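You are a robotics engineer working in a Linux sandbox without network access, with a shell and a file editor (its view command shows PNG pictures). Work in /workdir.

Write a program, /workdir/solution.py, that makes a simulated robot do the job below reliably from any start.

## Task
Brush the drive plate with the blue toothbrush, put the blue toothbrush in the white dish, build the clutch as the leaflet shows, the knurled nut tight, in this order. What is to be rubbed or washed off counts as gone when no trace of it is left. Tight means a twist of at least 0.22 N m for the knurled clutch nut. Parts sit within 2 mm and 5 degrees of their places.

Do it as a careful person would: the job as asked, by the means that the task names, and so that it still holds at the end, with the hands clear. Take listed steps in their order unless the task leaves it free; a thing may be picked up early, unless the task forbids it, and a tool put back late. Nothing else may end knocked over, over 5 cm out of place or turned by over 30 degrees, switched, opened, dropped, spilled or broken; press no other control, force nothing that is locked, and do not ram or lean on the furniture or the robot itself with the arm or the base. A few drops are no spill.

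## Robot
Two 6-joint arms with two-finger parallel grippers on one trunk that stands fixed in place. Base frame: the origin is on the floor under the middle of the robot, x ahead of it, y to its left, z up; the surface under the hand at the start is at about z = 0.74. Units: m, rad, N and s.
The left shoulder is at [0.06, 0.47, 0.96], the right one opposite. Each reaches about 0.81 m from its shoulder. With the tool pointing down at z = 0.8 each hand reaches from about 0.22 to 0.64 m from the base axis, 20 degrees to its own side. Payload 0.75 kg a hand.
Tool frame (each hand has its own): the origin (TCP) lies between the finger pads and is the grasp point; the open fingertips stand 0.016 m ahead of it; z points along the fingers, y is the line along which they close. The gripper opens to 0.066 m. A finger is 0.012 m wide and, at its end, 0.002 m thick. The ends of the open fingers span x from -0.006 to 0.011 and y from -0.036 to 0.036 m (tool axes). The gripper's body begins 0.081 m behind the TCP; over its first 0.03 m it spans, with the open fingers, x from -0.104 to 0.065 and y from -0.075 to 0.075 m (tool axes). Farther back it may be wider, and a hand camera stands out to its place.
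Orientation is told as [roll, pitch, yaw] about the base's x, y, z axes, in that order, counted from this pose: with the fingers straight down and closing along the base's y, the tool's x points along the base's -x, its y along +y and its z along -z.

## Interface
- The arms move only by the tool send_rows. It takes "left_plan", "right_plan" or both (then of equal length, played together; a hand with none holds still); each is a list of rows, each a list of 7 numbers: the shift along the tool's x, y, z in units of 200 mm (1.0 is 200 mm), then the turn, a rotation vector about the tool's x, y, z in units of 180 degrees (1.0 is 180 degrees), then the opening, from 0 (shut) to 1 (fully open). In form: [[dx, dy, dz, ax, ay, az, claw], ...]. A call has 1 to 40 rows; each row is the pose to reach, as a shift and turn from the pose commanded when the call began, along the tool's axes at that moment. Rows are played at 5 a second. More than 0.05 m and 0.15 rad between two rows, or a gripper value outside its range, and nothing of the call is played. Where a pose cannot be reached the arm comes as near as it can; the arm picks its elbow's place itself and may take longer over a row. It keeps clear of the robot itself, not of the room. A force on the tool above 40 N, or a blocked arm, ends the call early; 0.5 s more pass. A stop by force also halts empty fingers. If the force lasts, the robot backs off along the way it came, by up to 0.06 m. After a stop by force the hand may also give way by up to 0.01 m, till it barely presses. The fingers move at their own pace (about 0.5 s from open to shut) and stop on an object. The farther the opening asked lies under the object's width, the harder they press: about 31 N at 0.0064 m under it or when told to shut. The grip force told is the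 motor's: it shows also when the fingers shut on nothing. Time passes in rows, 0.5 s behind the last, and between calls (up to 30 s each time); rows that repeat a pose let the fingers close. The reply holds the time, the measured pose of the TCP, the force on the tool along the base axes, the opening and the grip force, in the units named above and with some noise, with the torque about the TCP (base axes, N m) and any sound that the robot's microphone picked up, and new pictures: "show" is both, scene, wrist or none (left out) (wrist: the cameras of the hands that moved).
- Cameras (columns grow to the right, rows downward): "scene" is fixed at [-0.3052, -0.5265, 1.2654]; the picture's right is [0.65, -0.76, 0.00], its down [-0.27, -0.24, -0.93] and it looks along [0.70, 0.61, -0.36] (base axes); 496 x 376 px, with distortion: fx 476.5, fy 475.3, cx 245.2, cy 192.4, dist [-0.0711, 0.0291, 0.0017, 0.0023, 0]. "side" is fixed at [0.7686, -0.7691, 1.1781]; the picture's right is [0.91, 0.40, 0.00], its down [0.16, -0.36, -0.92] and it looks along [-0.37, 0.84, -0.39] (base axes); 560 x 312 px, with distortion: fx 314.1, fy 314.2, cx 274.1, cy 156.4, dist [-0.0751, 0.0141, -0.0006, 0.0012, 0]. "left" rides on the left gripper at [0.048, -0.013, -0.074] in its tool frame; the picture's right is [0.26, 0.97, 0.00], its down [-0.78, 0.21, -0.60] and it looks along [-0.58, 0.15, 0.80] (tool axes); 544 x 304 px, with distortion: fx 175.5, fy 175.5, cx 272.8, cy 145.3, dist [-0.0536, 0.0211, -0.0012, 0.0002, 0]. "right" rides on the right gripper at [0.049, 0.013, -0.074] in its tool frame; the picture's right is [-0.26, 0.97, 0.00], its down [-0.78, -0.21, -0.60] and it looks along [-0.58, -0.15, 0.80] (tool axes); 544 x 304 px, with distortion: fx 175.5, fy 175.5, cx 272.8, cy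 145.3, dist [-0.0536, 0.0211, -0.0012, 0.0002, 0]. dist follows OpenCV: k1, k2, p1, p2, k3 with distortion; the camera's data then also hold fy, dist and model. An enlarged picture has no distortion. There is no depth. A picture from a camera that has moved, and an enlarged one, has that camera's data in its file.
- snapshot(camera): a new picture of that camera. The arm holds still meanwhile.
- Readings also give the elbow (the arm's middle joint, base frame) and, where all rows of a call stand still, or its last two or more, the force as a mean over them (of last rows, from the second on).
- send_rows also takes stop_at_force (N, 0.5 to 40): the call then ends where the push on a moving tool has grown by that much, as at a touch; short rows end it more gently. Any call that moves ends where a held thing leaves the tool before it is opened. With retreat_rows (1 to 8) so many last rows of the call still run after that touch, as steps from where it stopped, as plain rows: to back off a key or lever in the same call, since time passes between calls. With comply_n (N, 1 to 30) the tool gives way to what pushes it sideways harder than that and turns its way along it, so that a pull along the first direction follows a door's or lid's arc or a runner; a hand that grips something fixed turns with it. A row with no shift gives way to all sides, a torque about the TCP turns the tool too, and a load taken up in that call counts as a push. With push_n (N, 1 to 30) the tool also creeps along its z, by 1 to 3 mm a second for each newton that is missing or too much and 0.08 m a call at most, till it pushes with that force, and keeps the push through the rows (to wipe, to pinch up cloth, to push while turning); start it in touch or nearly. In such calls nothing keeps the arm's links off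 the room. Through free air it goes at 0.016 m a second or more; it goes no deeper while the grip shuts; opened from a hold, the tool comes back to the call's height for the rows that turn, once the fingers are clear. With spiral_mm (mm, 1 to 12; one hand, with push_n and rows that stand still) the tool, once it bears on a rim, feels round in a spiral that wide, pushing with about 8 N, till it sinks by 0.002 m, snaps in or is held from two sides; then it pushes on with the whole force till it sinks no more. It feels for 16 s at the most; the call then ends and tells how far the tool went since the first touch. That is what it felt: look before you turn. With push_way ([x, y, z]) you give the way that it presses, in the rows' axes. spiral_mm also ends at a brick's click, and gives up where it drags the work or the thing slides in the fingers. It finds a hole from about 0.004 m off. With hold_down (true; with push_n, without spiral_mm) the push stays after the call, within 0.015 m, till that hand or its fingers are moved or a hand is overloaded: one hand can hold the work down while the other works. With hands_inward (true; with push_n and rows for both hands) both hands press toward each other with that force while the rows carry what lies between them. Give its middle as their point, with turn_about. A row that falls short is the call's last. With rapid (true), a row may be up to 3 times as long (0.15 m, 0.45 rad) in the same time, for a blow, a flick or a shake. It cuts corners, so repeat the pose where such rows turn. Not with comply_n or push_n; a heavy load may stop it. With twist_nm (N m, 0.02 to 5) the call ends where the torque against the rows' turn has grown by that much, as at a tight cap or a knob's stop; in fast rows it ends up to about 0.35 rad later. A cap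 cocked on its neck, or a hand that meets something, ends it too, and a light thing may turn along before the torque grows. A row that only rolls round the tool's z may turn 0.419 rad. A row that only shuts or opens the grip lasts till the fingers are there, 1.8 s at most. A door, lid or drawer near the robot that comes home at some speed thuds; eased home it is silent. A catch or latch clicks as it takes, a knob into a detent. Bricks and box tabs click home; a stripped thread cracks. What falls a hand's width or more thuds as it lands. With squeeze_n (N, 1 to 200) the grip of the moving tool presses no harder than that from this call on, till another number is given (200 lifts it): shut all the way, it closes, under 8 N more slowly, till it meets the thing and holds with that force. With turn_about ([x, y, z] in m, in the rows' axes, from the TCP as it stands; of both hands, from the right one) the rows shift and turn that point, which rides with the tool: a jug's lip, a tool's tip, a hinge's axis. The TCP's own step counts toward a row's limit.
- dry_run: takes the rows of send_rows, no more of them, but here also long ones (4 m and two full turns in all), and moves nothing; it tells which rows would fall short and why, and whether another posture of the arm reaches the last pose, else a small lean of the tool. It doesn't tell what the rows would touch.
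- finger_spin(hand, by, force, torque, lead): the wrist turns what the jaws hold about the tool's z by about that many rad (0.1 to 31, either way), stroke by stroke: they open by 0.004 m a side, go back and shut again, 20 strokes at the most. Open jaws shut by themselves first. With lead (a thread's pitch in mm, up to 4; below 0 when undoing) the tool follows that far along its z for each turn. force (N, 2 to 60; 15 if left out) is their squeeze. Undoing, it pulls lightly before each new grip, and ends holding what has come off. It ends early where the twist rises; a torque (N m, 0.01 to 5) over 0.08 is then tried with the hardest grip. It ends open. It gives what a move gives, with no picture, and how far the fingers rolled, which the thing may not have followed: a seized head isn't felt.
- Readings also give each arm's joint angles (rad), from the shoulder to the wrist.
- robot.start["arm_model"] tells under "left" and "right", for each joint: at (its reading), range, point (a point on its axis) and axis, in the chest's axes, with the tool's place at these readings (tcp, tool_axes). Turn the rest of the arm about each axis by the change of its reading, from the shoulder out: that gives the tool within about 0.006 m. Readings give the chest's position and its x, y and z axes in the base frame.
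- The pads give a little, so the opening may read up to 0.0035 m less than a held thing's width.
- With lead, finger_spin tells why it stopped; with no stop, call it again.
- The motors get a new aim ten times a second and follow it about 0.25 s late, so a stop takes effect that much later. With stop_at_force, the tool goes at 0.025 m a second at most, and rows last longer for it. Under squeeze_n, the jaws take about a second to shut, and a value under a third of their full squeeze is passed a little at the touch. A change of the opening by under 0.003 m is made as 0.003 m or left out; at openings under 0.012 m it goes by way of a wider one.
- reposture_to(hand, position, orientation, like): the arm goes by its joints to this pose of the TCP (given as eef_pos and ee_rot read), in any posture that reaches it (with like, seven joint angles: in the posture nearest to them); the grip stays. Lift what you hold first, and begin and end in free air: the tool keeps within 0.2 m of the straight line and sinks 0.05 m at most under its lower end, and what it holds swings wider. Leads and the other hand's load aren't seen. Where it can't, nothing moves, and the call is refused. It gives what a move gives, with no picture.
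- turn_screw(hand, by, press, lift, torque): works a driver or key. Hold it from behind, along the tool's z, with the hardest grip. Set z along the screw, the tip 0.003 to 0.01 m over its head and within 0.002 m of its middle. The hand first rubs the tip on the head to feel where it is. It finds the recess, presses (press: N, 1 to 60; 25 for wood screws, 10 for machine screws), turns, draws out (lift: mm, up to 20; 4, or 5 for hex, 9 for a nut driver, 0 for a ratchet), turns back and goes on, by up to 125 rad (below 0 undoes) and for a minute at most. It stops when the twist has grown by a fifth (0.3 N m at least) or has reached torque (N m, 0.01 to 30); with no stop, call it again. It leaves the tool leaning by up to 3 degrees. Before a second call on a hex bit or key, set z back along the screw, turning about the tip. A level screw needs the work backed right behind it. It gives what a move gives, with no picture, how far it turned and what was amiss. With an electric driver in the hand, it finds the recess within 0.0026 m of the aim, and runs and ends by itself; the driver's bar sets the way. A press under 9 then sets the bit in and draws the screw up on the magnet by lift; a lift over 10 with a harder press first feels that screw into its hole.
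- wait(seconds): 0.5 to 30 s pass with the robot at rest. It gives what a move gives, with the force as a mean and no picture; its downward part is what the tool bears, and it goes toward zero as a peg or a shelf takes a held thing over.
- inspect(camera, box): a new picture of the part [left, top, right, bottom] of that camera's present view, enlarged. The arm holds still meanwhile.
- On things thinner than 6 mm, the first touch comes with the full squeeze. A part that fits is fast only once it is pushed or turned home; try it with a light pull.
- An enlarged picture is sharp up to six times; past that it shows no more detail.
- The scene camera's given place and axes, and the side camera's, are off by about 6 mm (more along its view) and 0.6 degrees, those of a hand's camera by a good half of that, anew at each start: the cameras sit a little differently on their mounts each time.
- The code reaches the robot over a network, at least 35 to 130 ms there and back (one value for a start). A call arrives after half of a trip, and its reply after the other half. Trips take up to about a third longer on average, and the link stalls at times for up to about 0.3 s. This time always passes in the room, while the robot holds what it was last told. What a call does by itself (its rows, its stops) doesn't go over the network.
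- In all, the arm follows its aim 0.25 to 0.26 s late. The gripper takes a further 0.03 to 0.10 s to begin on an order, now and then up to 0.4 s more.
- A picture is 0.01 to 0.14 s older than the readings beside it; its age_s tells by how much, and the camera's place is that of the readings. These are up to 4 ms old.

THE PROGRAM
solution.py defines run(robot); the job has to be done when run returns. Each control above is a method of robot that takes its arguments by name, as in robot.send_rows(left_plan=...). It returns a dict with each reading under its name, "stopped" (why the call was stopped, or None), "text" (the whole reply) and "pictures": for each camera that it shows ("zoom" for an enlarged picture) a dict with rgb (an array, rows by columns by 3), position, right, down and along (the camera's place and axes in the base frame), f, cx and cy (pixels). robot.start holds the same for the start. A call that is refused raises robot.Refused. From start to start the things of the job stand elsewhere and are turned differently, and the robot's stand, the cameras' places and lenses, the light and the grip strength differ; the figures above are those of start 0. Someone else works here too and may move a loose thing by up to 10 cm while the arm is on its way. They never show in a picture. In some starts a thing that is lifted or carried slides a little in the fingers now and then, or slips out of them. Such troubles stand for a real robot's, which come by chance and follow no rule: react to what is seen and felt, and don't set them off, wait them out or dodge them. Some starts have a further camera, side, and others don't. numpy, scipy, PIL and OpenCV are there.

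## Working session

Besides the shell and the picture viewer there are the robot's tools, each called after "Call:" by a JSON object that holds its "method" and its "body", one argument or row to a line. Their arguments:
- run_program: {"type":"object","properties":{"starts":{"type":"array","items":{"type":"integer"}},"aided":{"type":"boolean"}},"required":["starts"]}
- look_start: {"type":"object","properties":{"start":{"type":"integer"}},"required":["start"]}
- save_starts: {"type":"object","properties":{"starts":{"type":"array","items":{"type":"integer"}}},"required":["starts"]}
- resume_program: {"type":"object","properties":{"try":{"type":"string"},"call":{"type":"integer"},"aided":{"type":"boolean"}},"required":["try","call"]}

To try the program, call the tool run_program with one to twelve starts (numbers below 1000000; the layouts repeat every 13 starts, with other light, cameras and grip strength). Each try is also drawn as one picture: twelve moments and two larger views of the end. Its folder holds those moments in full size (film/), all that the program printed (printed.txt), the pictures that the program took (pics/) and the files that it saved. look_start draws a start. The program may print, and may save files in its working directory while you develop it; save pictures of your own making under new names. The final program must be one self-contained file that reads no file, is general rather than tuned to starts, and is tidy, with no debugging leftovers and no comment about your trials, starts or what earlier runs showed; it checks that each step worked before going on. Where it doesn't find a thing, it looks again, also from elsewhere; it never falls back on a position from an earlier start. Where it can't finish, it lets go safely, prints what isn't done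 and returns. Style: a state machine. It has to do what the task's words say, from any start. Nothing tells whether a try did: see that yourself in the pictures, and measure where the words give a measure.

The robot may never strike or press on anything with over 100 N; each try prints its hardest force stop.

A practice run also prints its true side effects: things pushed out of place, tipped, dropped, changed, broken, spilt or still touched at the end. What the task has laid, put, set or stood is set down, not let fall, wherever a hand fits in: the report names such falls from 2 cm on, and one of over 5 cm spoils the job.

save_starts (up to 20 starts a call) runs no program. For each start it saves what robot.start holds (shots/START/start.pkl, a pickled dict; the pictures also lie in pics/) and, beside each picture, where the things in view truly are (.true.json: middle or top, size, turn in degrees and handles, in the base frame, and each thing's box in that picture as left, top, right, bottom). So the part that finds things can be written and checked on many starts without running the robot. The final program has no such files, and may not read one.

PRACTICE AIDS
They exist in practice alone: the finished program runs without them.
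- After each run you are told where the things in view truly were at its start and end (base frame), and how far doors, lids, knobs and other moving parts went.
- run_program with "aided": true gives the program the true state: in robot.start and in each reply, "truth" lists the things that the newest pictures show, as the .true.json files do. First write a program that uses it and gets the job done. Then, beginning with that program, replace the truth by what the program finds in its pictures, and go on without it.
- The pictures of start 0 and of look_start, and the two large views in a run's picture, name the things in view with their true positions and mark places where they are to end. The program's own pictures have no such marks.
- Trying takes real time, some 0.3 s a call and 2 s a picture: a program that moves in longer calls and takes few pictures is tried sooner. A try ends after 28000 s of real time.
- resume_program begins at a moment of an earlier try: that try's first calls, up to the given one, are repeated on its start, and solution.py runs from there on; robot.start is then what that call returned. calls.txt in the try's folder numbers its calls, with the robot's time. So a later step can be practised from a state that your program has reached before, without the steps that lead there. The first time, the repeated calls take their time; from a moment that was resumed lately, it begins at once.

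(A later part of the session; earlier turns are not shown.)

```bash
cd /workdir; mkdir -p v; python3 -c "
import pickle,cv2,numpy as np
ims=[]
for s in range(13):
    d=pickle.load(open(f'shots/{s}/start.pkl','rb'))
    im=d['pictures']['scene']['rgb'][:,:,::-1].copy()
    print(s,{k:(p['rgb'].shape,p['f']) for k,p in d['pictures'].items()})
    im=cv2.resize(im,(496,376))
    cv2.putText(im,str(s),(5,20),0,0.7,(0,255,255),2)
    ims.append(im)
ims+= [ims[0]*0]*3
cv2.imwrite('v/a.png',np.vstack([np.hstack(ims[i*4:i*4+4]) for i in range(4)]))
"
```

```text
0 {'scene': ((376, 496, 3), 476.5), 'right': ((304, 544, 3), 175.5), 'left': ((304, 544, 3), 175.5), 'side': ((312, 560, 3), 314.1)}
1 {'scene': ((376, 496, 3), 457.4), 'right': ((304, 544, 3), 175.5), 'left': ((304, 544, 3), 175.5), 'side': ((312, 560, 3), 386.4)}
2 {'scene': ((376, 496, 3), 476.5), 'right': ((304, 544, 3), 175.5), 'left': ((304, 544, 3), 175.5), 'side': ((312, 560, 3), 331.3)}
3 {'scene': ((376, 496, 3), 476.5), 'right': ((304, 544, 3), 175.5), 'left': ((304, 544, 3), 175.5), 'side': ((312, 560, 3), 354.2)}
4 {'scene': ((376, 496, 3), 476.5), 'right': ((304, 544, 3), 175.5), 'left': ((304, 544, 3), 175.5), 'side': ((312, 560, 3), 305.7)}
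5 {'scene': ((376, 496, 3), 457.9), 'right': ((304, 544, 3), 175.5), 'left': ((304, 544, 3), 175.5), 'side': ((312, 560, 3), 396.5)}
6 {'scene': ((376, 496, 3), 401.8), 'right': ((304, 544, 3), 175.5), 'left': ((304, 544, 3), 175.5), 'side': ((312, 560, 3), 339.3)}
7 {'scene': ((376, 496, 3), 392.9), 'right': ((304, 544, 3), 175.5), 'left': ((304, 544, 3), 175.5), 'side': ((312, 560, 3), 396.5)}
8 {'scene': ((376, 496, 3), 454.7), 'right': ((304, 544, 3), 175.5), 'left': ((304, 544, 3), 175.5), 'side': ((312, 560, 3), 396.5)}
9 {'scene': ((376, 496, 3), 433.8), 'right': ((304, 544, 3), 175.5), 'left': ((304, 544, 3), 175.5), 'side': ((312, 560, 3), 351.2)}
10 {'scene': ((376, 496, 3), 427.2), 'right': ((304, 544, 3), 175.5), 'left': ((304, 544, 3), 175.5), 'side': ((312, 560, 3), 348.0)}
11 {'scene': ((376, 496, 3), 423.9), 'right': ((304, 544, 3), 175.5), 'left': ((304, 544, 3), 175.5), 'side': ((312, 560, 3), 367.0)}
12 {'scene': ((376, 496, 3), 367.1), 'right': ((304, 544, 3), 175.5), 'left': ((304, 544, 3), 175.5), 'side': ((312, 560, 3), 396.5)}
```

View /workdir/v/a.png

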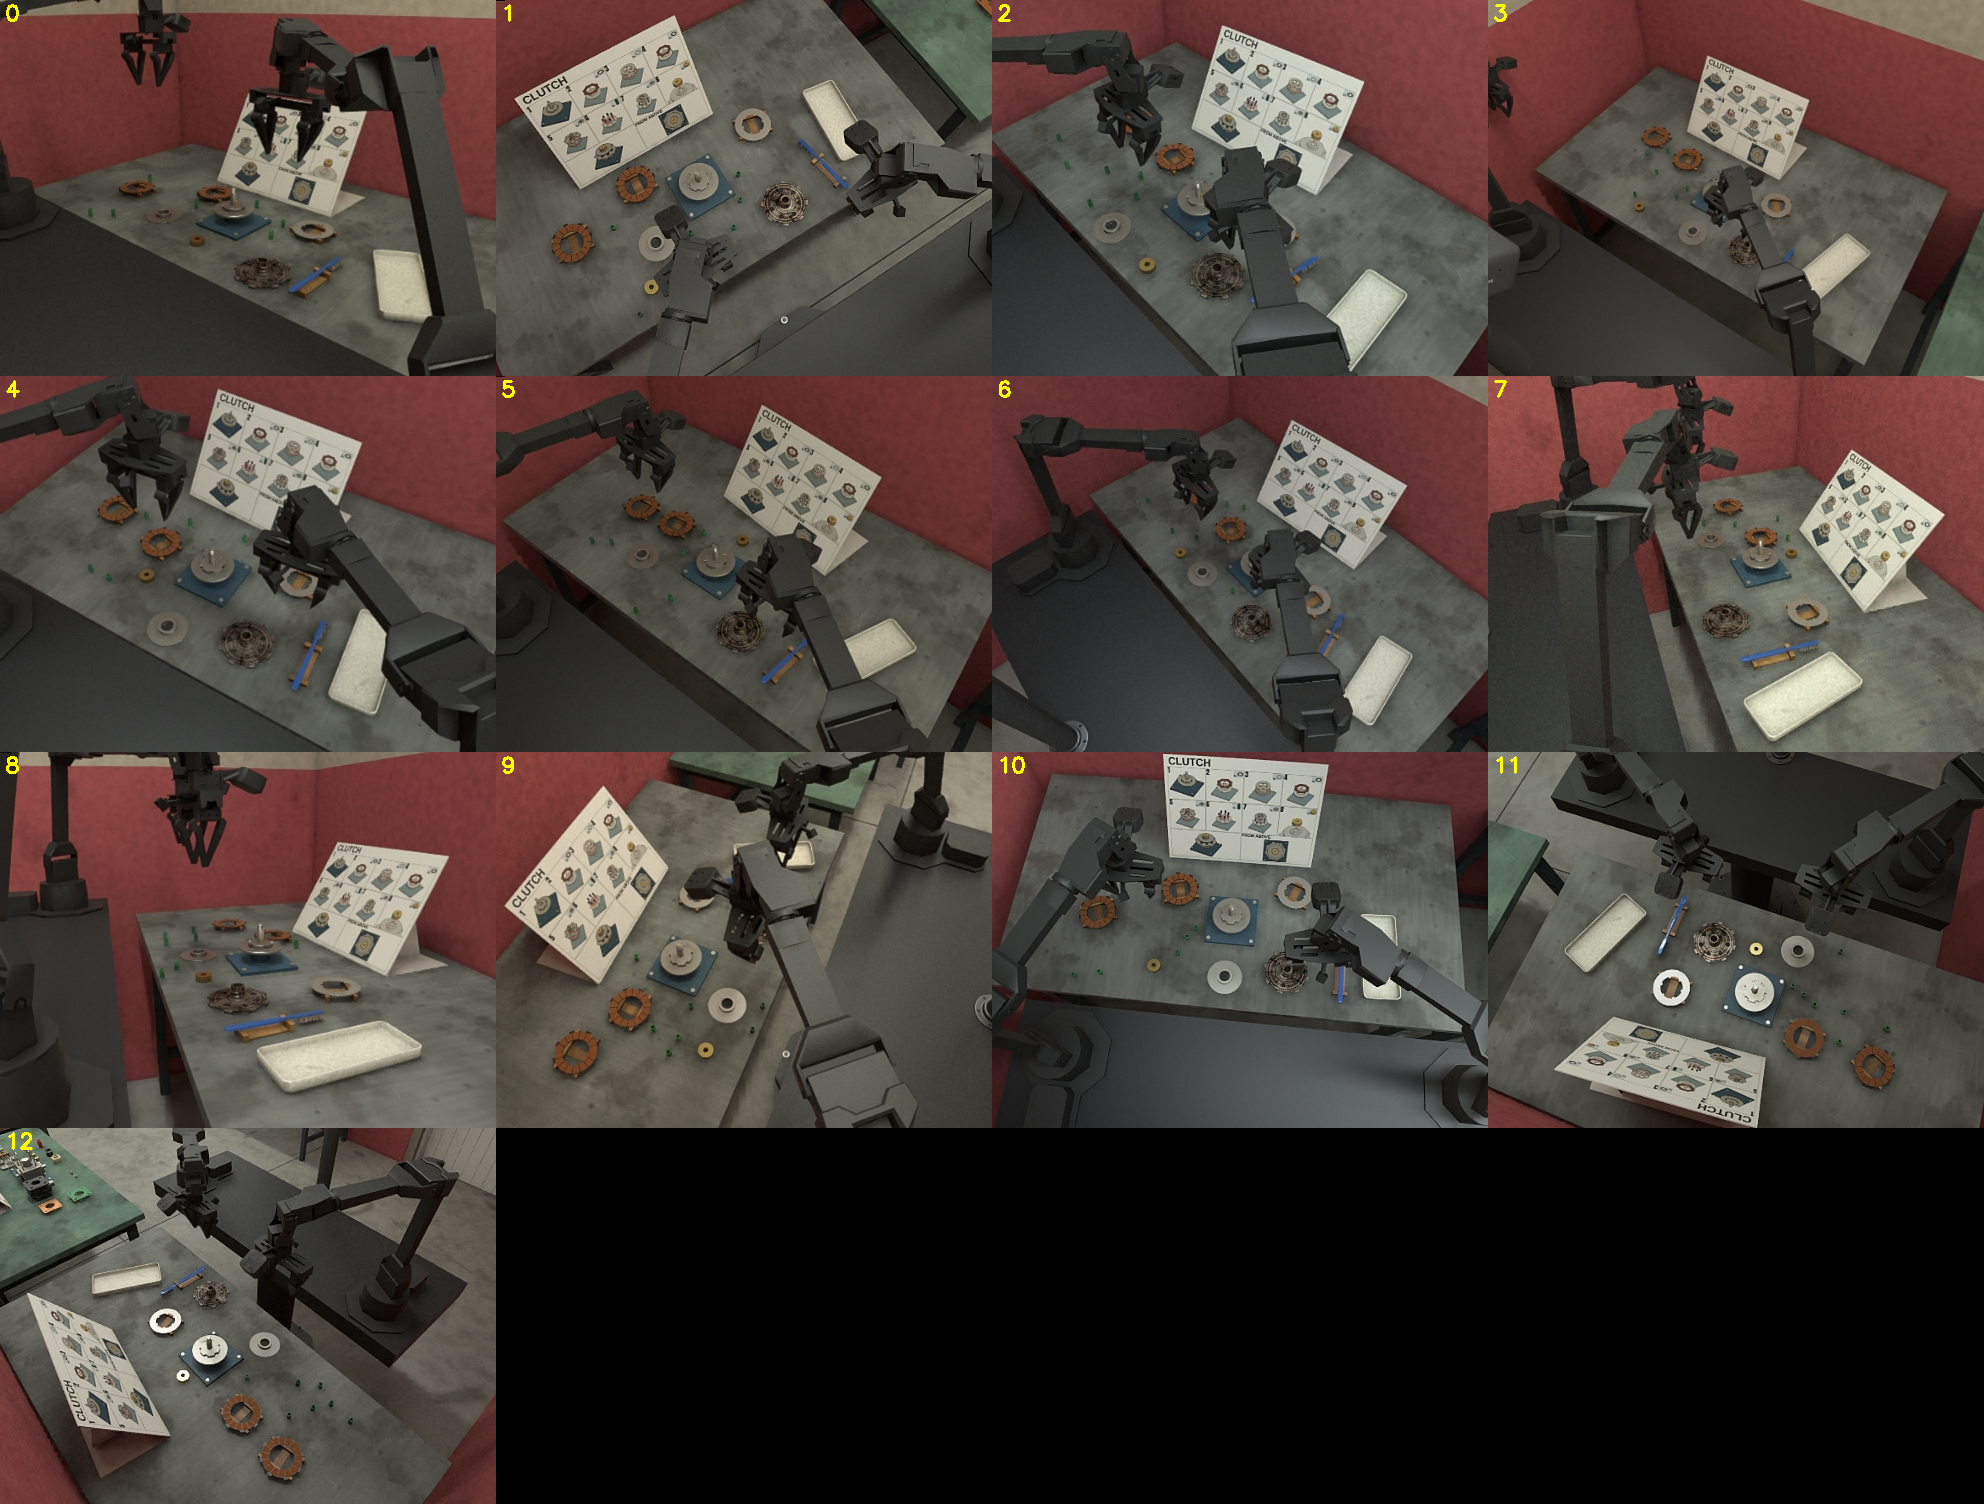

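```bash
cd /workdir; cat > solution.py <<'EOF'
import numpy as np
def run(robot):
    T=robot.start.get('truth')
    print(T)
    boxes=[[160,0,345,120],[165,0,255,62],[250,0,340,62],[165,40,255,95],[245,45,335,100],[165,75,255,118],[240,75,330,118],
           [200,135,280,200],[255,190,335,250],[190,195,270,250],[150,110,230,165],[265,112,345,167],[310,195,390,260],[140,170,220,230]]
    for b in boxes:
        r=robot.inspect(camera='scene',box=b)
        p=r['pictures']['zoom']
        print(b,p['rgb'].shape,{k:v for k,v in p.items() if k!='rgb'})
    print(r['text']); print(r.keys())
EOF
```

```text
(no output)
```

Call:
{"method": "run_program", "body": {
  "starts": [10],
  "aided": true
}}

```text
start 10: the program ran to its end; ended at 2 s after 14 calls; force stops 0; side effects: none; picture: runs/002_start10/film.png
truly, at the start (base frame, m): blue toothbrush middle [0.355, -0.188, 0.755], turned -2.0 degrees; drive plate middle [0.337, -0.042, 0.757], turned -31.0 degrees; brush dish top [0.404, -0.291, 0.744], turned -87.0 degrees; friction disc middle [0.549, 0.277, 0.756], turned -75.0 degrees; steel disc middle [0.571, -0.051, 0.755], turned -111.0 degrees; friction disc middle [0.456, 0.501, 0.756], turned -68.0 degrees; clutch spring middle [0.573, 0.46, 0.751], turned 26.0 degrees; clutch spring middle [0.359, 0.258, 0.751], turned 105.0 degrees; clutch spring middle [0.284, 0.461, 0.751], turned 134.0 degrees; clutch spring middle [0.406, 0.237, 0.751], turned 169.0 degrees; clutch spring middle [0.268, 0.529, 0.751], turned -136.0 degrees; clutch spring middle [0.622, 0.508, 0.751], turned 22.0 degrees; clutch spring middle [0.435, 0.215, 0.751], turned 108.0 degrees; spring cover middle [0.307, 0.122, 0.746], turned -62.0 degrees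; knurled clutch nut middle [0.317, 0.316, 0.747], turned -3.0 degrees; brush rest middle [0.334, -0.187, 0.748], turned -2.0 degrees
truly, at the end (base frame, m): blue toothbrush middle [0.355, -0.188, 0.755], turned -2.0 degrees; drive plate middle [0.337, -0.042, 0.757], turned -31.0 degrees; brush dish top [0.404, -0.291, 0.744], turned -87.0 degrees; friction disc middle [0.549, 0.277, 0.756], turned -75.0 degrees; steel disc middle [0.571, -0.051, 0.755], turned -111.0 degrees; friction disc middle [0.456, 0.501, 0.756], turned -68.0 degrees; clutch spring middle [0.573, 0.46, 0.751], turned 26.0 degrees; clutch spring middle [0.359, 0.258, 0.751], turned 105.0 degrees; clutch spring middle [0.284, 0.461, 0.751], turned 134.0 degrees; clutch spring middle [0.406, 0.237, 0.751], turned 169.0 degrees; clutch spring middle [0.268, 0.529, 0.751], turned -136.0 degrees; clutch spring middle [0.622, 0.508, 0.751], turned 22.0 degrees; clutch spring middle [0.435, 0.215, 0.751], turned 108.0 degrees; spring cover middle [0.307, 0.122, 0.746], turned -62.0 degrees; knurled clutch nut middle [0.317, 0.316, 0.747], turned -3.0 degrees; brush rest middle [0.334, -0.187, 0.748], turned -2.0 degrees
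8608]), 'right': array([ 0.1016, -0.9948,  0.    ]), 'down': array([-0.9413, -0.0961, -0.3237]), 'along': array([ 0.322 ,  0.0329, -0.9462]), 'f': 2330.7, 'cx': 442.3, 'cy': 715.8, 'age_s': 0.039}
[240, 75, 330, 118] (375, 496, 3) {'position': array([0.0262, 0.0512, 1.8608]), 'right': array([ 0.1016, -0.9948,  0.    ]), 'down': array([-0.9413, -0.0961, -0.3237]), 'along': array([ 0.322 ,  0.0329, -0.9462]), 'f': 2337.3, 'cx': 28.8, 'cy': 716.9, 'age_s': 0.022}
[200, 135, 280, 200] (375, 496, 3) {'position': array([0.0262, 0.0512, 1.8608]), 'right': array([ 0.1016, -0.9948,  0.    ]), 'down': array([-0.9413, -0.0961, -0.3237]), 'along': array([ 0.322 ,  0.0329, -0.9462]), 'f': 2454.4, 'cx': 278.3, 'cy': 331.4, 'age_s': 0.038}
[255, 190, 335, 250] (375, 496, 3) {'position': array([0.0262, 0.0512, 1.8608]), 'right': array([ 0.1016, -0.9948,  0.    ]), 'down': array([-0.9413, -0.0961, -0.3237]), 'along': array([ 0.322 ,  0.0329, -0.9462]), 'f': 2643.5, 'cx': -60.8, 'cy': 16.1, 'age_s': 0.021}
[190, 195, 270, 250] (375, 496, 3) {'position': array([0.0262, 0.0512, 1.8608]), 'right': array([ 0.1016, -0.9948,  0.    ]), 'down': array([-0.9413, -0.0961, -0.3237]), 'along': array([ 0.322 ,  0.0329, -0.9462]), 'f': 2640.6, 'cx': 342.3, 'cy': 0.7, 'age_s': 0.034}
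[150, 110, 230, 165] (375, 496, 3) {'position': array([0.0262, 0.0512, 1.8608]), 'right': array([ 0.1016, -0.9948,  0.    ]), 'down': array([-0.9413, -0.0961, -0.3237]), 'along': array([ 0.322 ,  0.0329, -0.9462]), 'f': 2621.2, 'cx': 589.1, 'cy': 527.4, 'age_s': 0.018}
[265, 112, 345, 167] (375, 496, 3) {'position': array([0.0262, 0.0512, 1.8608]), 'right': array([ 0.1016, -0.9948,  0.    ]), 'down': array([-0.9413, -0.0961, -0.3237]), 'along': array([ 0.322 ,  0.0329, -0.9462]), 'f': 2632.3, 'cx': -122.1, 'cy': 515.7, 'age_s': 0.034}
[310, 195, 390, 260] (375, 496, 3) {'position': array([0.0262, 0.0512, 1.8608]), 'right': array([ 0.1016, -0.9948,  0.    ]), 'down': array([-0.9413, -0.0961, -0.3237]), 'along': array([ 0.322 ,  0.0329, -0.9462]), 'f': 2441.6, 'cx': -353.9, 'cy': -14.7, 'age_s': 0.027}
[140, 170, 220, 230] (375, 496, 3) {'position': array([0.0262, 0.0512, 1.8608]), 'right': array([ 0.1016, -0.9948,  0.    ]), 'down': array([-0.9413, -0.0961, -0.3237]), 'along': array([ 0.322 ,  0.0329, -0.9462]), 'f': 2626.7, 'cx': 650.7, 'cy': 140.7, 'age_s': 0.03}
6.15 times; it has an f, cx and cy of its own
dict_keys(['stopped', 'text', '6.15 times; it has an f, cx and cy of its own', 'truth', 'pictures'])
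```

```bash
cd /workdir; ls runs/002_start10 runs/002_start10/*/; cat > mont.py <<'EOF'
import sys,cv2,numpy as np,os
def mont(files,out,cols=3,scale=1.0):
    ims=[]
    for f in files:
        im=cv2.imread(f)
        if scale!=1: im=cv2.resize(im,None,fx=scale,fy=scale,interpolation=cv2.INTER_CUBIC if scale>1 else cv2.INTER_AREA)
        cv2.putText(im,os.path.basename(f)[:-4],(3,14),0,0.5,(0,255,255),1)
        ims.append(im)
    h=max(i.shape[0] for i in ims); w=max(i.shape[1] for i in ims)
    ims=[np.pad(i,((0,h-i.shape[0]),(0,w-i.shape[1]),(0,0))) for i in ims]
    while len(ims)%cols: ims.append(ims[0]*0)
    cv2.imwrite(out,np.vstack([np.hstack(ims[i:i+cols]) for i in range(0,len(ims),cols)]))
if __name__=='__main__':
    mont(sys.argv[3:],'/workdir/v/a.png',int(sys.argv[1]),float(sys.argv[2]))
EOF
python3 mont.py 4 1 runs/002_start10/pics/*zoom*.png
```

```text
runs/002_start10:
calls.txt
film
film.png
pics
printed.txt
solution.py

runs/002_start10/film/:
00_0s.png
01_0s.png
02_0s.png
03_0s.png
04_0s.png
05_0s.png
06_2s.png
07_2s.png
08_2s.png
09_2s.png
10_2s.png
11_2s.png

runs/002_start10/pics/:
000_left.json
000_left.png
000_right.json
000_right.png
000_scene.json
000_scene.png
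000_side.json
000_side.png
001_zoom.json
001_zoom.png
002_zoom.json
002_zoom.png
003_zoom.json
003_zoom.png
004_zoom.json
004_zoom.png
005_zoom.json
005_zoom.png
006_zoom.json
006_zoom.png
007_zoom.json
007_zoom.png
008_zoom.json
008_zoom.png
009_zoom.json
009_zoom.png
010_zoom.json
010_zoom.png
011_zoom.json
011_zoom.png
012_zoom.json
012_zoom.png
013_zoom.json
013_zoom.png
014_zoom.json
014_zoom.png
```

View /workdir/v/a.png

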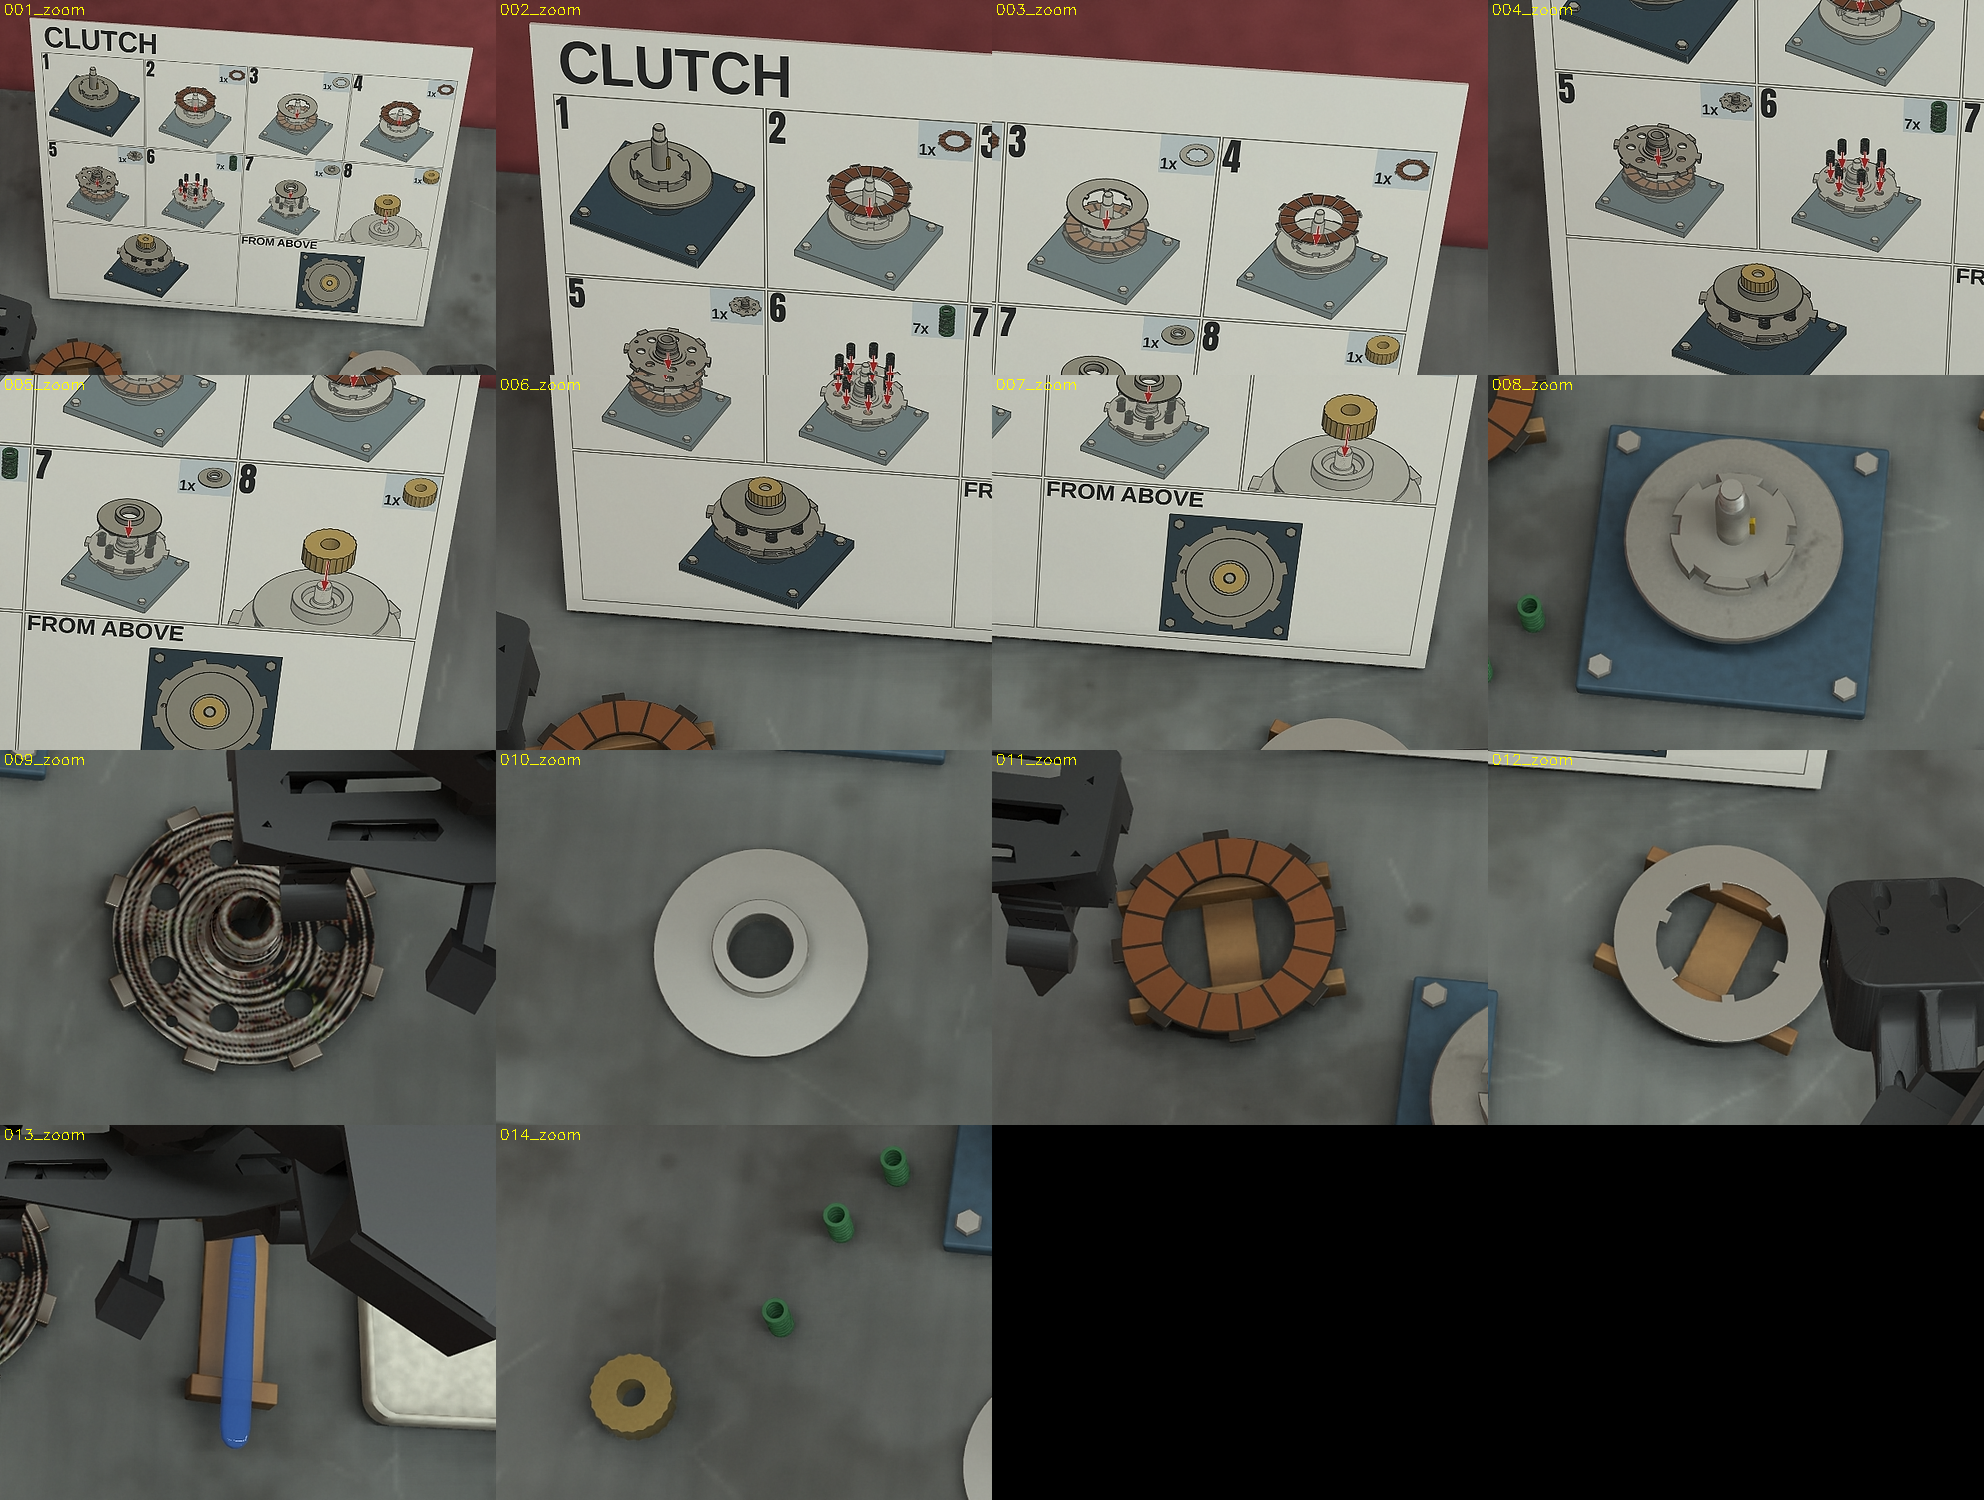

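```bash
cd /workdir; cat > base0.py <<'EOF'
import numpy as np, pickle, time
from scipy.spatial.transform import Rotation as Rot
R0=np.diag([-1.,1,-1])
def rpy2R(a): return Rot.from_euler('xyz',a).as_matrix()@R0
def down(yaw=0,pitch=0,roll=0): return Rot.from_euler('z',yaw,degrees=True).as_matrix()@Rot.from_euler('xy',[roll,pitch],degrees=True).as_matrix()@R0
class B:
    def __init__(s,robot):
        s.r=robot; s.last=dict(robot.start); s.claw={h:min(1,s.last[h+'_width']/0.066+0.002) for h in('left','right')}; s.log=[]
    def upd(s,r):
        s.last.update({k:v for k,v in r.items() if k!='pictures'}); return r
    def pose(s,h): return np.array(s.last[h+'_eef_pos']),rpy2R(s.last[h+'_ee_rot'])
    def rel(s,h,dp,dR=np.eye(3),claw=None,step=0.03,hold=1,**kw):
        p,R=s.pose(h); d=R.T@np.array(dp,float); w=R.T@Rot.from_matrix(dR).as_rotvec()
        n=int(max(1,np.ceil(np.linalg.norm(d)/step),np.ceil(np.linalg.norm(w)/0.14)))
        if claw is not None: s.claw[h]=claw
        rows=[[*(d*k/n/0.2),*(w*k/n/np.pi),s.claw[h]] for k in range(1,n+1)]
        rows+=[rows[-1]]*hold
        rows=[[float(x) for x in r] for r in rows]
        return s.upd(s.r.send_rows(**{h+'_plan':rows},**kw))
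    def go(s,h,p,R,it=2,**kw):
        for i in range(it):
            q,Q=s.pose(h); r=s.rel(h,np.array(p)-q,R@Q.T,**kw)
            q,Q=s.pose(h); print('go',h,np.round(p,3),'err mm',np.round((q-p)*1e3,1),'deg',np.round(Rot.from_matrix(Q@R.T).as_rotvec(degrees=True),1),s.last[h+'_wrist_force'],r['stopped'])
        return r
    def pic(s,cam,box=None,tag=''):
        r=s.r.inspect(camera=cam,box=[int(b) for b in box]) if box is not None else s.r.snapshot(camera=cam)
        p=r['pictures']['zoom' if box is not None else cam]
        s.log.append(dict(tag=tag,cam=cam,box=box,pic=p,state={k:v for k,v in s.last.items() if k not in('pictures','arm_model')},truth=r.get('truth')))
        return p
    def save(s): pickle.dump(s.log,open('log.pkl','wb'))
    def lookat(s,h,target,dist,yaw=0,pitch=0,it=2):
        R=down(yaw,pitch); sg=1 if h=='right' else -1
        cam=np.array([0.049,0.013*sg,-0.074]); al=np.array([-0.58,-0.15*sg,0.80])
        p=np.array(target)-R@(cam+al*dist)
        return s.go(h,p,R,it=it)
def zbox(z,c=(272,152)): return [c[0]-272/z,c[1]-152/z,c[0]+272/z,c[1]+152/z]
EOF
cat base0.py > solution.py; cat >> solution.py <<'EOF'
def run(robot):
    b=B(robot)
    print(robot.start['truth'])
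    r=b.lookat('right',[0.337,-0.042,0.755],0.2,pitch=30)
    print(r['text'])
    b.pic('right'); b.pic('right',zbox(2.2))
    for c in [(242,120),(302,120),(242,170),(302,170)]: b.pic('right',zbox(4,c))
    b.go('right',[0.4,-0.2,1.0],down())
    b.lookat('left',[0.5,0.11,0.79],0.2,pitch=30)
    b.pic('left'); b.pic('left',zbox(2.0)); b.pic('left',zbox(4.0))
    b.lookat('left',[0.5,0.11,0.79],0.2,pitch=0)
    b.pic('left'); b.pic('left',zbox(2.0)); b.pic('left',zbox(4.0))
    b.save()
EOF
```

```text
(no output)
```

Call:
{"method": "run_program", "body": {
  "starts": [10],
  "aided": true
}}

```text
start 10: the program ran to its end; ended at 15 s after 20 calls; force stops 0; side effects: none; picture: runs/003_start10/film.png
truly, at the start (base frame, m): blue toothbrush middle [0.355, -0.188, 0.755], turned -2.0 degrees; drive plate middle [0.337, -0.042, 0.757], turned -31.0 degrees; brush dish top [0.404, -0.291, 0.744], turned -87.0 degrees; friction disc middle [0.549, 0.277, 0.756], turned -75.0 degrees; steel disc middle [0.571, -0.051, 0.755], turned -111.0 degrees; friction disc middle [0.456, 0.501, 0.756], turned -68.0 degrees; clutch spring middle [0.573, 0.46, 0.751], turned 26.0 degrees; clutch spring middle [0.359, 0.258, 0.751], turned 105.0 degrees; clutch spring middle [0.284, 0.461, 0.751], turned 134.0 degrees; clutch spring middle [0.406, 0.237, 0.751], turned 169.0 degrees; clutch spring middle [0.268, 0.529, 0.751], turned -136.0 degrees; clutch spring middle [0.622, 0.508, 0.751], turned 22.0 degrees; clutch spring middle [0.435, 0.215, 0.751], turned 108.0 degrees; spring cover middle [0.307, 0.122, 0.746], turned -62.0 degrees; knurled clutch nut middle [0.317, 0.316, 0.747], turned -3.0 degrees; brush rest middle [0.334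, -0.187, 0.748], turned -2.0 degrees
truly, at the end (base frame, m): blue toothbrush middle [0.355, -0.188, 0.755], turned -2.0 degrees; drive plate middle [0.337, -0.042, 0.757], turned -31.0 degrees; brush dish top [0.404, -0.291, 0.744], turned -87.0 degrees; friction disc middle [0.549, 0.277, 0.756], turned -75.0 degrees; steel disc middle [0.571, -0.051, 0.755], turned -111.0 degrees; friction disc middle [0.456, 0.501, 0.756], turned -68.0 degrees; clutch spring middle [0.573, 0.46, 0.751], turned 26.0 degrees; clutch spring middle [0.359, 0.258, 0.751], turned 105.0 degrees; clutch spring middle [0.406, 0.237, 0.751], turned 169.0 degrees; clutch spring middle [0.622, 0.508, 0.751], turned 22.0 degrees; clutch spring middle [0.435, 0.215, 0.751], turned 108.0 degrees; spring cover middle [0.307, 0.122, 0.746], turned -62.0 degrees; knurled clutch nut middle [0.317, 0.316, 0.747], turned -3.0 degrees; wooden rest middle [0.571, -0.051, 0.747], turned -111.0 degrees; wooden rest middle [0.549, 0.277, 0.747], turned -75.0 degrees; brush rest middle [0.334, -0.187, 0.748], turned -2.0 degrees
751], 'size': [0.012, 0.012, 0.022], 'yaw': 169.0, 'tilt': 0, 'foot_top_z': [0.74, 0.762]}, {'name': 'clutch spring', 'centre': [0.268, 0.529, 0.751], 'size': [0.012, 0.012, 0.022], 'yaw': -136.0, 'tilt': 0, 'foot_top_z': [0.74, 0.762]}, {'name': 'clutch spring', 'centre': [0.622, 0.508, 0.751], 'size': [0.012, 0.012, 0.022], 'yaw': 22.0, 'tilt': 0, 'foot_top_z': [0.74, 0.762]}, {'name': 'clutch spring', 'centre': [0.435, 0.215, 0.751], 'size': [0.012, 0.012, 0.022], 'yaw': 108.0, 'tilt': 0, 'foot_top_z': [0.74, 0.762]}, {'name': 'spring cover', 'centre': [0.307, 0.122, 0.746], 'size': [0.094, 0.094, 0.013], 'yaw': -62.0, 'tilt': 0, 'foot_top_z': [0.74, 0.753]}, {'name': 'knurled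 clutch nut', 'centre': [0.317, 0.316, 0.747], 'size': [0.036, 0.036, 0.014], 'yaw': -3.0, 'tilt': 0, 'foot_top_z': [0.74, 0.754]}, {'name': 'brush rest', 'centre': [0.334, -0.187, 0.748], 'size': [0.097, 0.04, 0.016], 'yaw': -2.0, 'tilt': 0, 'foot_top_z': [0.74, 0.756]}]
go right [ 0.322 -0.025  0.863] err mm [ 0.3 -0.3  3.4] deg [ 0.1 -0.4  0.1] [-6.1, -6.6, -0.9] None
go right [ 0.322 -0.025  0.863] err mm [-0.5  0.2 -0.2] deg [0.  0.1 0. ] [-5.6, -7.0, -0.5] None
time: 3.3
left_eef_pos: [0.3824, 0.3089, 1.0844]
left_ee_rot: [0.007, 0.012, -0.002]
left_wrist_force: [0.1, -0.1, 0.3]
left_torque: [-0.02, 0.13, 0.02]
left_width: 0.0659
left_gripper_force: 0.1
left_joint angles: [0.463, 0.016, 0.0, 1.471, 0.0, 1.67, 0.461]
left_elbow: [0.1179, 0.441, 1.2591]
right_eef_pos: [0.3215, -0.0248, 0.8628]
right_ee_rot: [0.0, 0.525, 0.0]
right_wrist_force: [-5.6, -7.0, -0.5]
right_torque: [0.06, -0.12, -0.01]
right_width: 0.0659
right_gripper_force: 0.0
right_joint angles: [0.888, 0.944, 0.0, 0.799, 0.407, 1.733, 0.887]
right_elbow: [0.2351, -0.2539, 1.0871]
right joints allow a turn about the tool's z of: [2.094, -3.84]
chest position: [0.0002, -0.0, 0.9599]
chest axes: [[1.0, 0.0, 0.0], [0.0, 1.0, 0.0], [0.0, 0.0, 1.0]]
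go right [ 0.4 -0.2  1. ] err mm [  0.5   1.  -10.7] deg [-0.3  1.6 -0.3] [4.4, 4.8, 2.0] None
go right [ 0.4 -0.2  1. ] err mm [ 1.1 -0.9  0.9] deg [ 0.  -0.2  0.2] [4.4, 4.1, 1.5] None
go left [0.485 0.093 0.898] err mm [-21.5  51.2  44.9] deg [ 0.1 -7.3 -0.2] [-5.8, 2.4, 0.1] None
go left [0.485 0.093 0.898] err mm [-20.9  51.5  43.2] deg [ 0.4 -7.1 -0.1] [-4.5, 2.2, -0.6] None
go left [0.433 0.093 0.876] err mm [ -4.7  -0.6 -11. ] deg [ 0.7  1.4 -0.4] [6.8, -6.5, -1.3] None
go left [0.433 0.093 0.876] err mm [ 0.1  0.9 -0.6] deg [ 0.2 -0.2 -0.1] [5.6, -5.5, -0.7] None
```

```bash
cd /workdir; ls runs/003_start10/ ; ls; python3 mont.py 3 1.2 $(ls runs/003_start10/pics/*.png | grep -v 000_)
```

```text
calls.txt
film
film.png
log.pkl
pics
printed.txt
solution.py
base0.py
mont.py
pics
runs
shots
solution.py
start0
v
```

View /workdir/v/a.png

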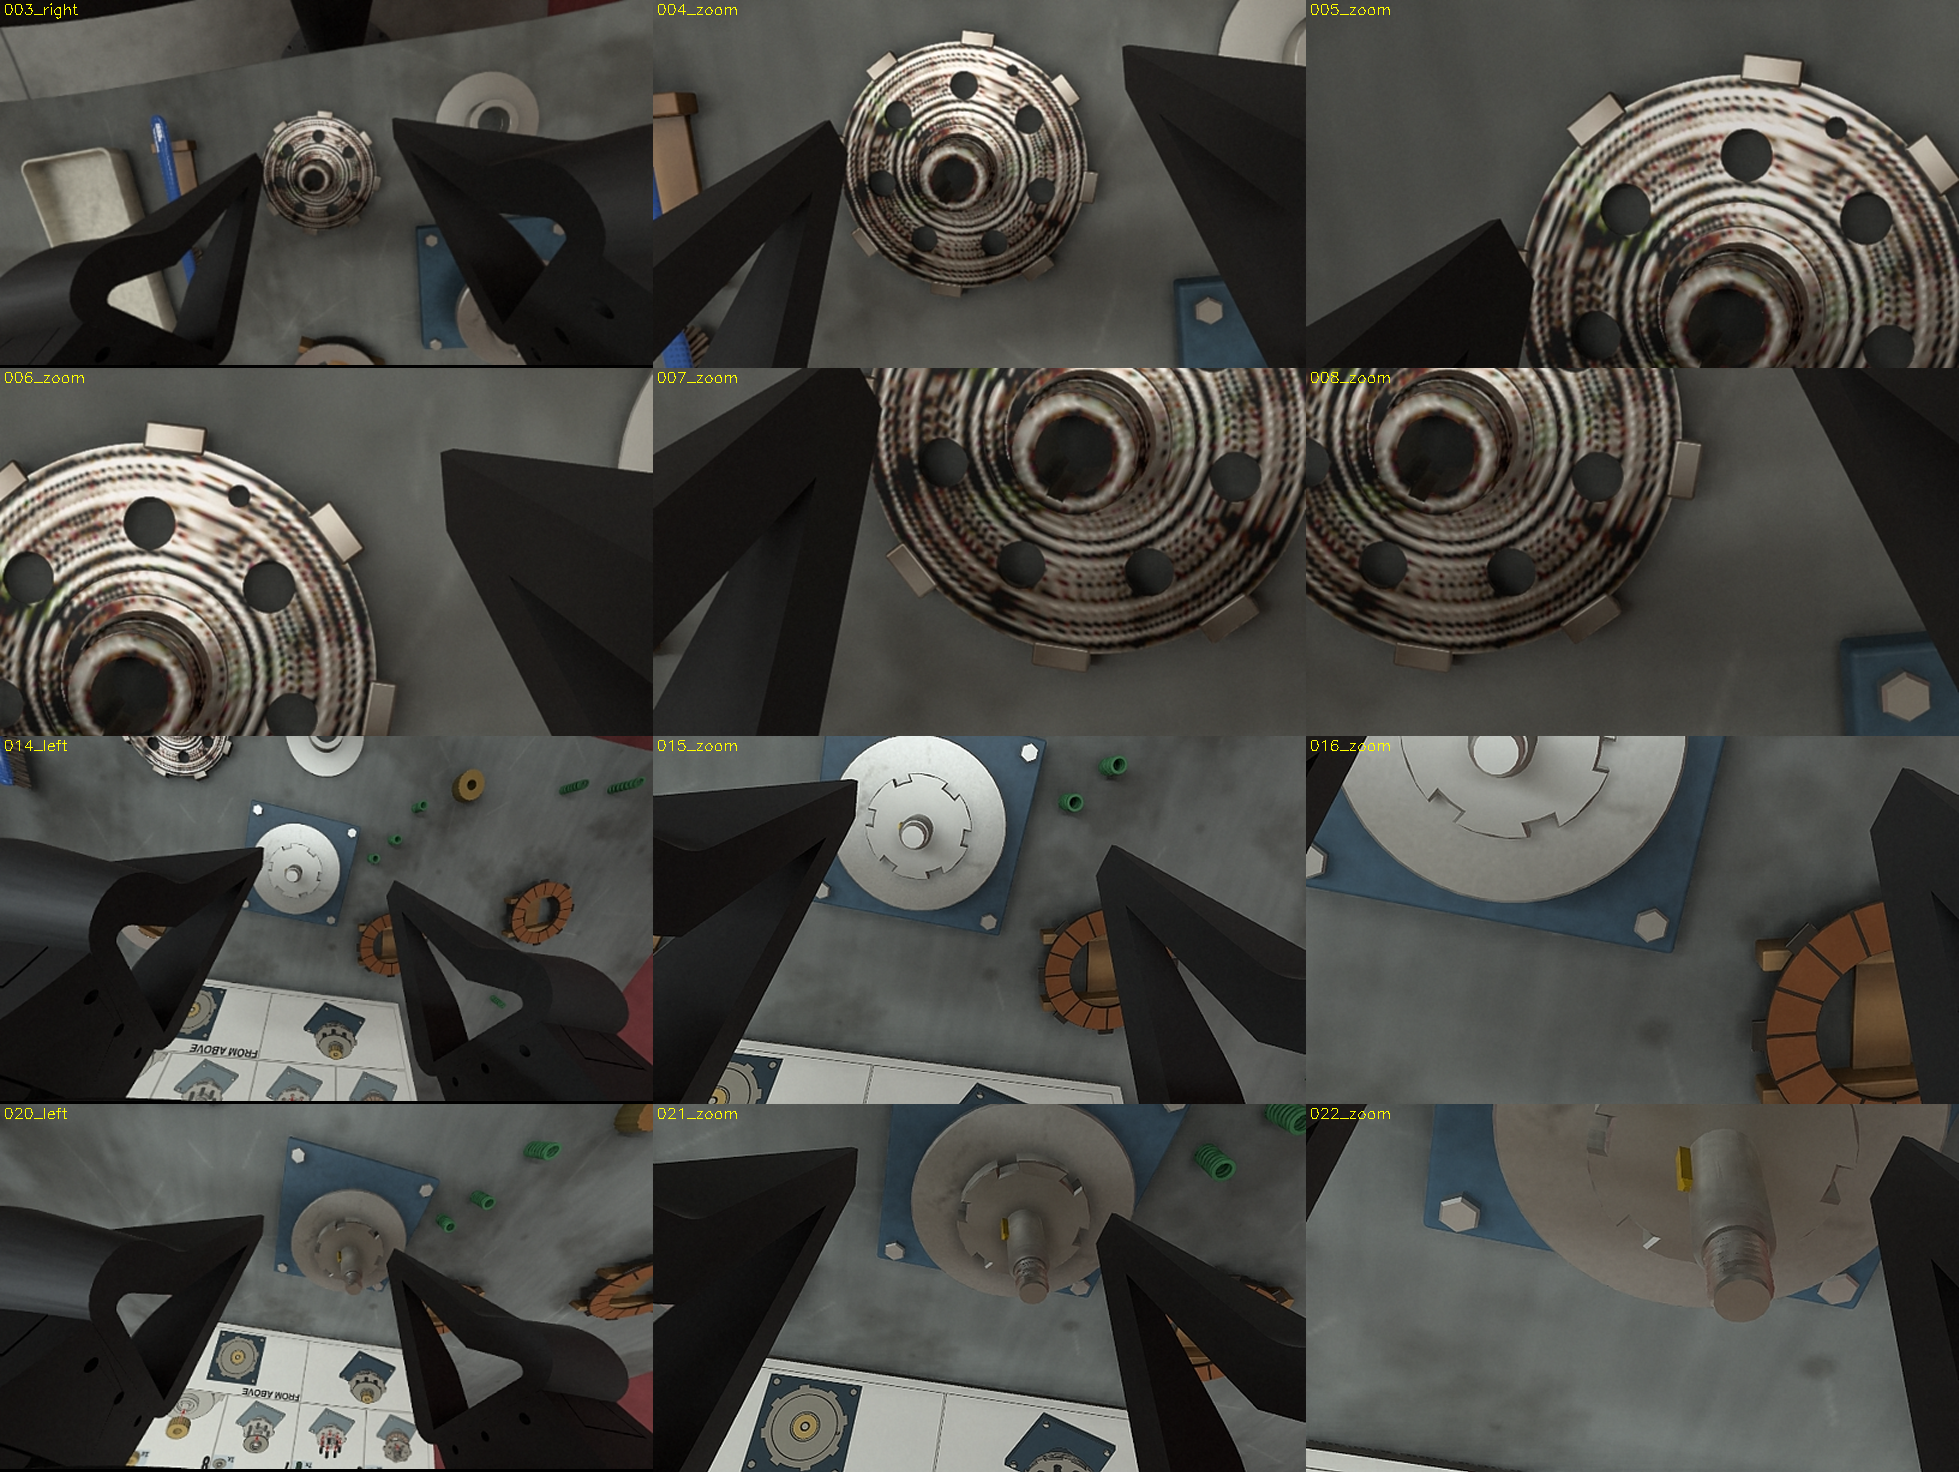

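```bash
cd /workdir; cat base0.py > solution.py; cat >> solution.py <<'EOF'
import cv2
def proj(p,X):
    d=np.array(X)-p['position']; v=np.array([d@p['right'],d@p['down'],d@p['along']])
    return np.array([p['cx']+p['f']*v[0]/v[2],p['cy']+p['f']*v[1]/v[2]])
def run(robot):
    b=B(robot)
    T=robot.start['truth']
    b.go('left',[0.25,0.65,1.1],down(30),it=1); b.go('right',[0.25,-0.65,1.1],down(-30),it=1)
    for cam in ('scene','side'):
        if cam not in robot.start['pictures']: continue
        p=b.pic(cam,tag='full')
        H,W=p['rgb'].shape[:2]
        hsv=cv2.cvtColor(p['rgb'],cv2.COLOR_RGB2HSV)
        m=((hsv[...,0]>95)&(hsv[...,0]<110)&(hsv[...,1]>90)&(hsv[...,2]>30)).astype(np.uint8)
        best=None
        for x in np.arange(0.4,0.7,0.01):
            for y in np.arange(-0.05,0.3,0.01):
                sc=0
                for a in np.arange(0,6.28,0.2):
                    u=proj(p,[x+0.06*np.cos(a),y+0.06*np.sin(a),0.75]).astype(int)
                    if 0<=u[0]<W and 0<=u[1]<H: sc+=m[u[1],u[0]]
                if best is None or sc>best[0]: best=(sc,x,y)
        if cam=='scene': jig=[best[1],best[2],0.78]
        print(cam,best)
        items=[('jig',jig)]+[(t['name'],t['centre']) for t in T if t['name'] in ('drive plate','blue toothbrush','steel disc','spring cover')]
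        for n,c in items:
            u=proj(p,c); d=np.linalg.norm(np.array(c)-p['position']); hw=max(W/12,p['f']*(0.1 if n in('jig','blue toothbrush') else 0.07)/d)
            hh=hw*H/W
            box=[max(0,u[0]-hw),max(0,u[1]-hh),min(W,u[0]+hw),min(H,u[1]+hh)]
            if box[2]-box[0]>10 and box[3]-box[1]>10: b.pic(cam,box,tag=n)
    b.save()
EOF
```

```text
(no output)
```

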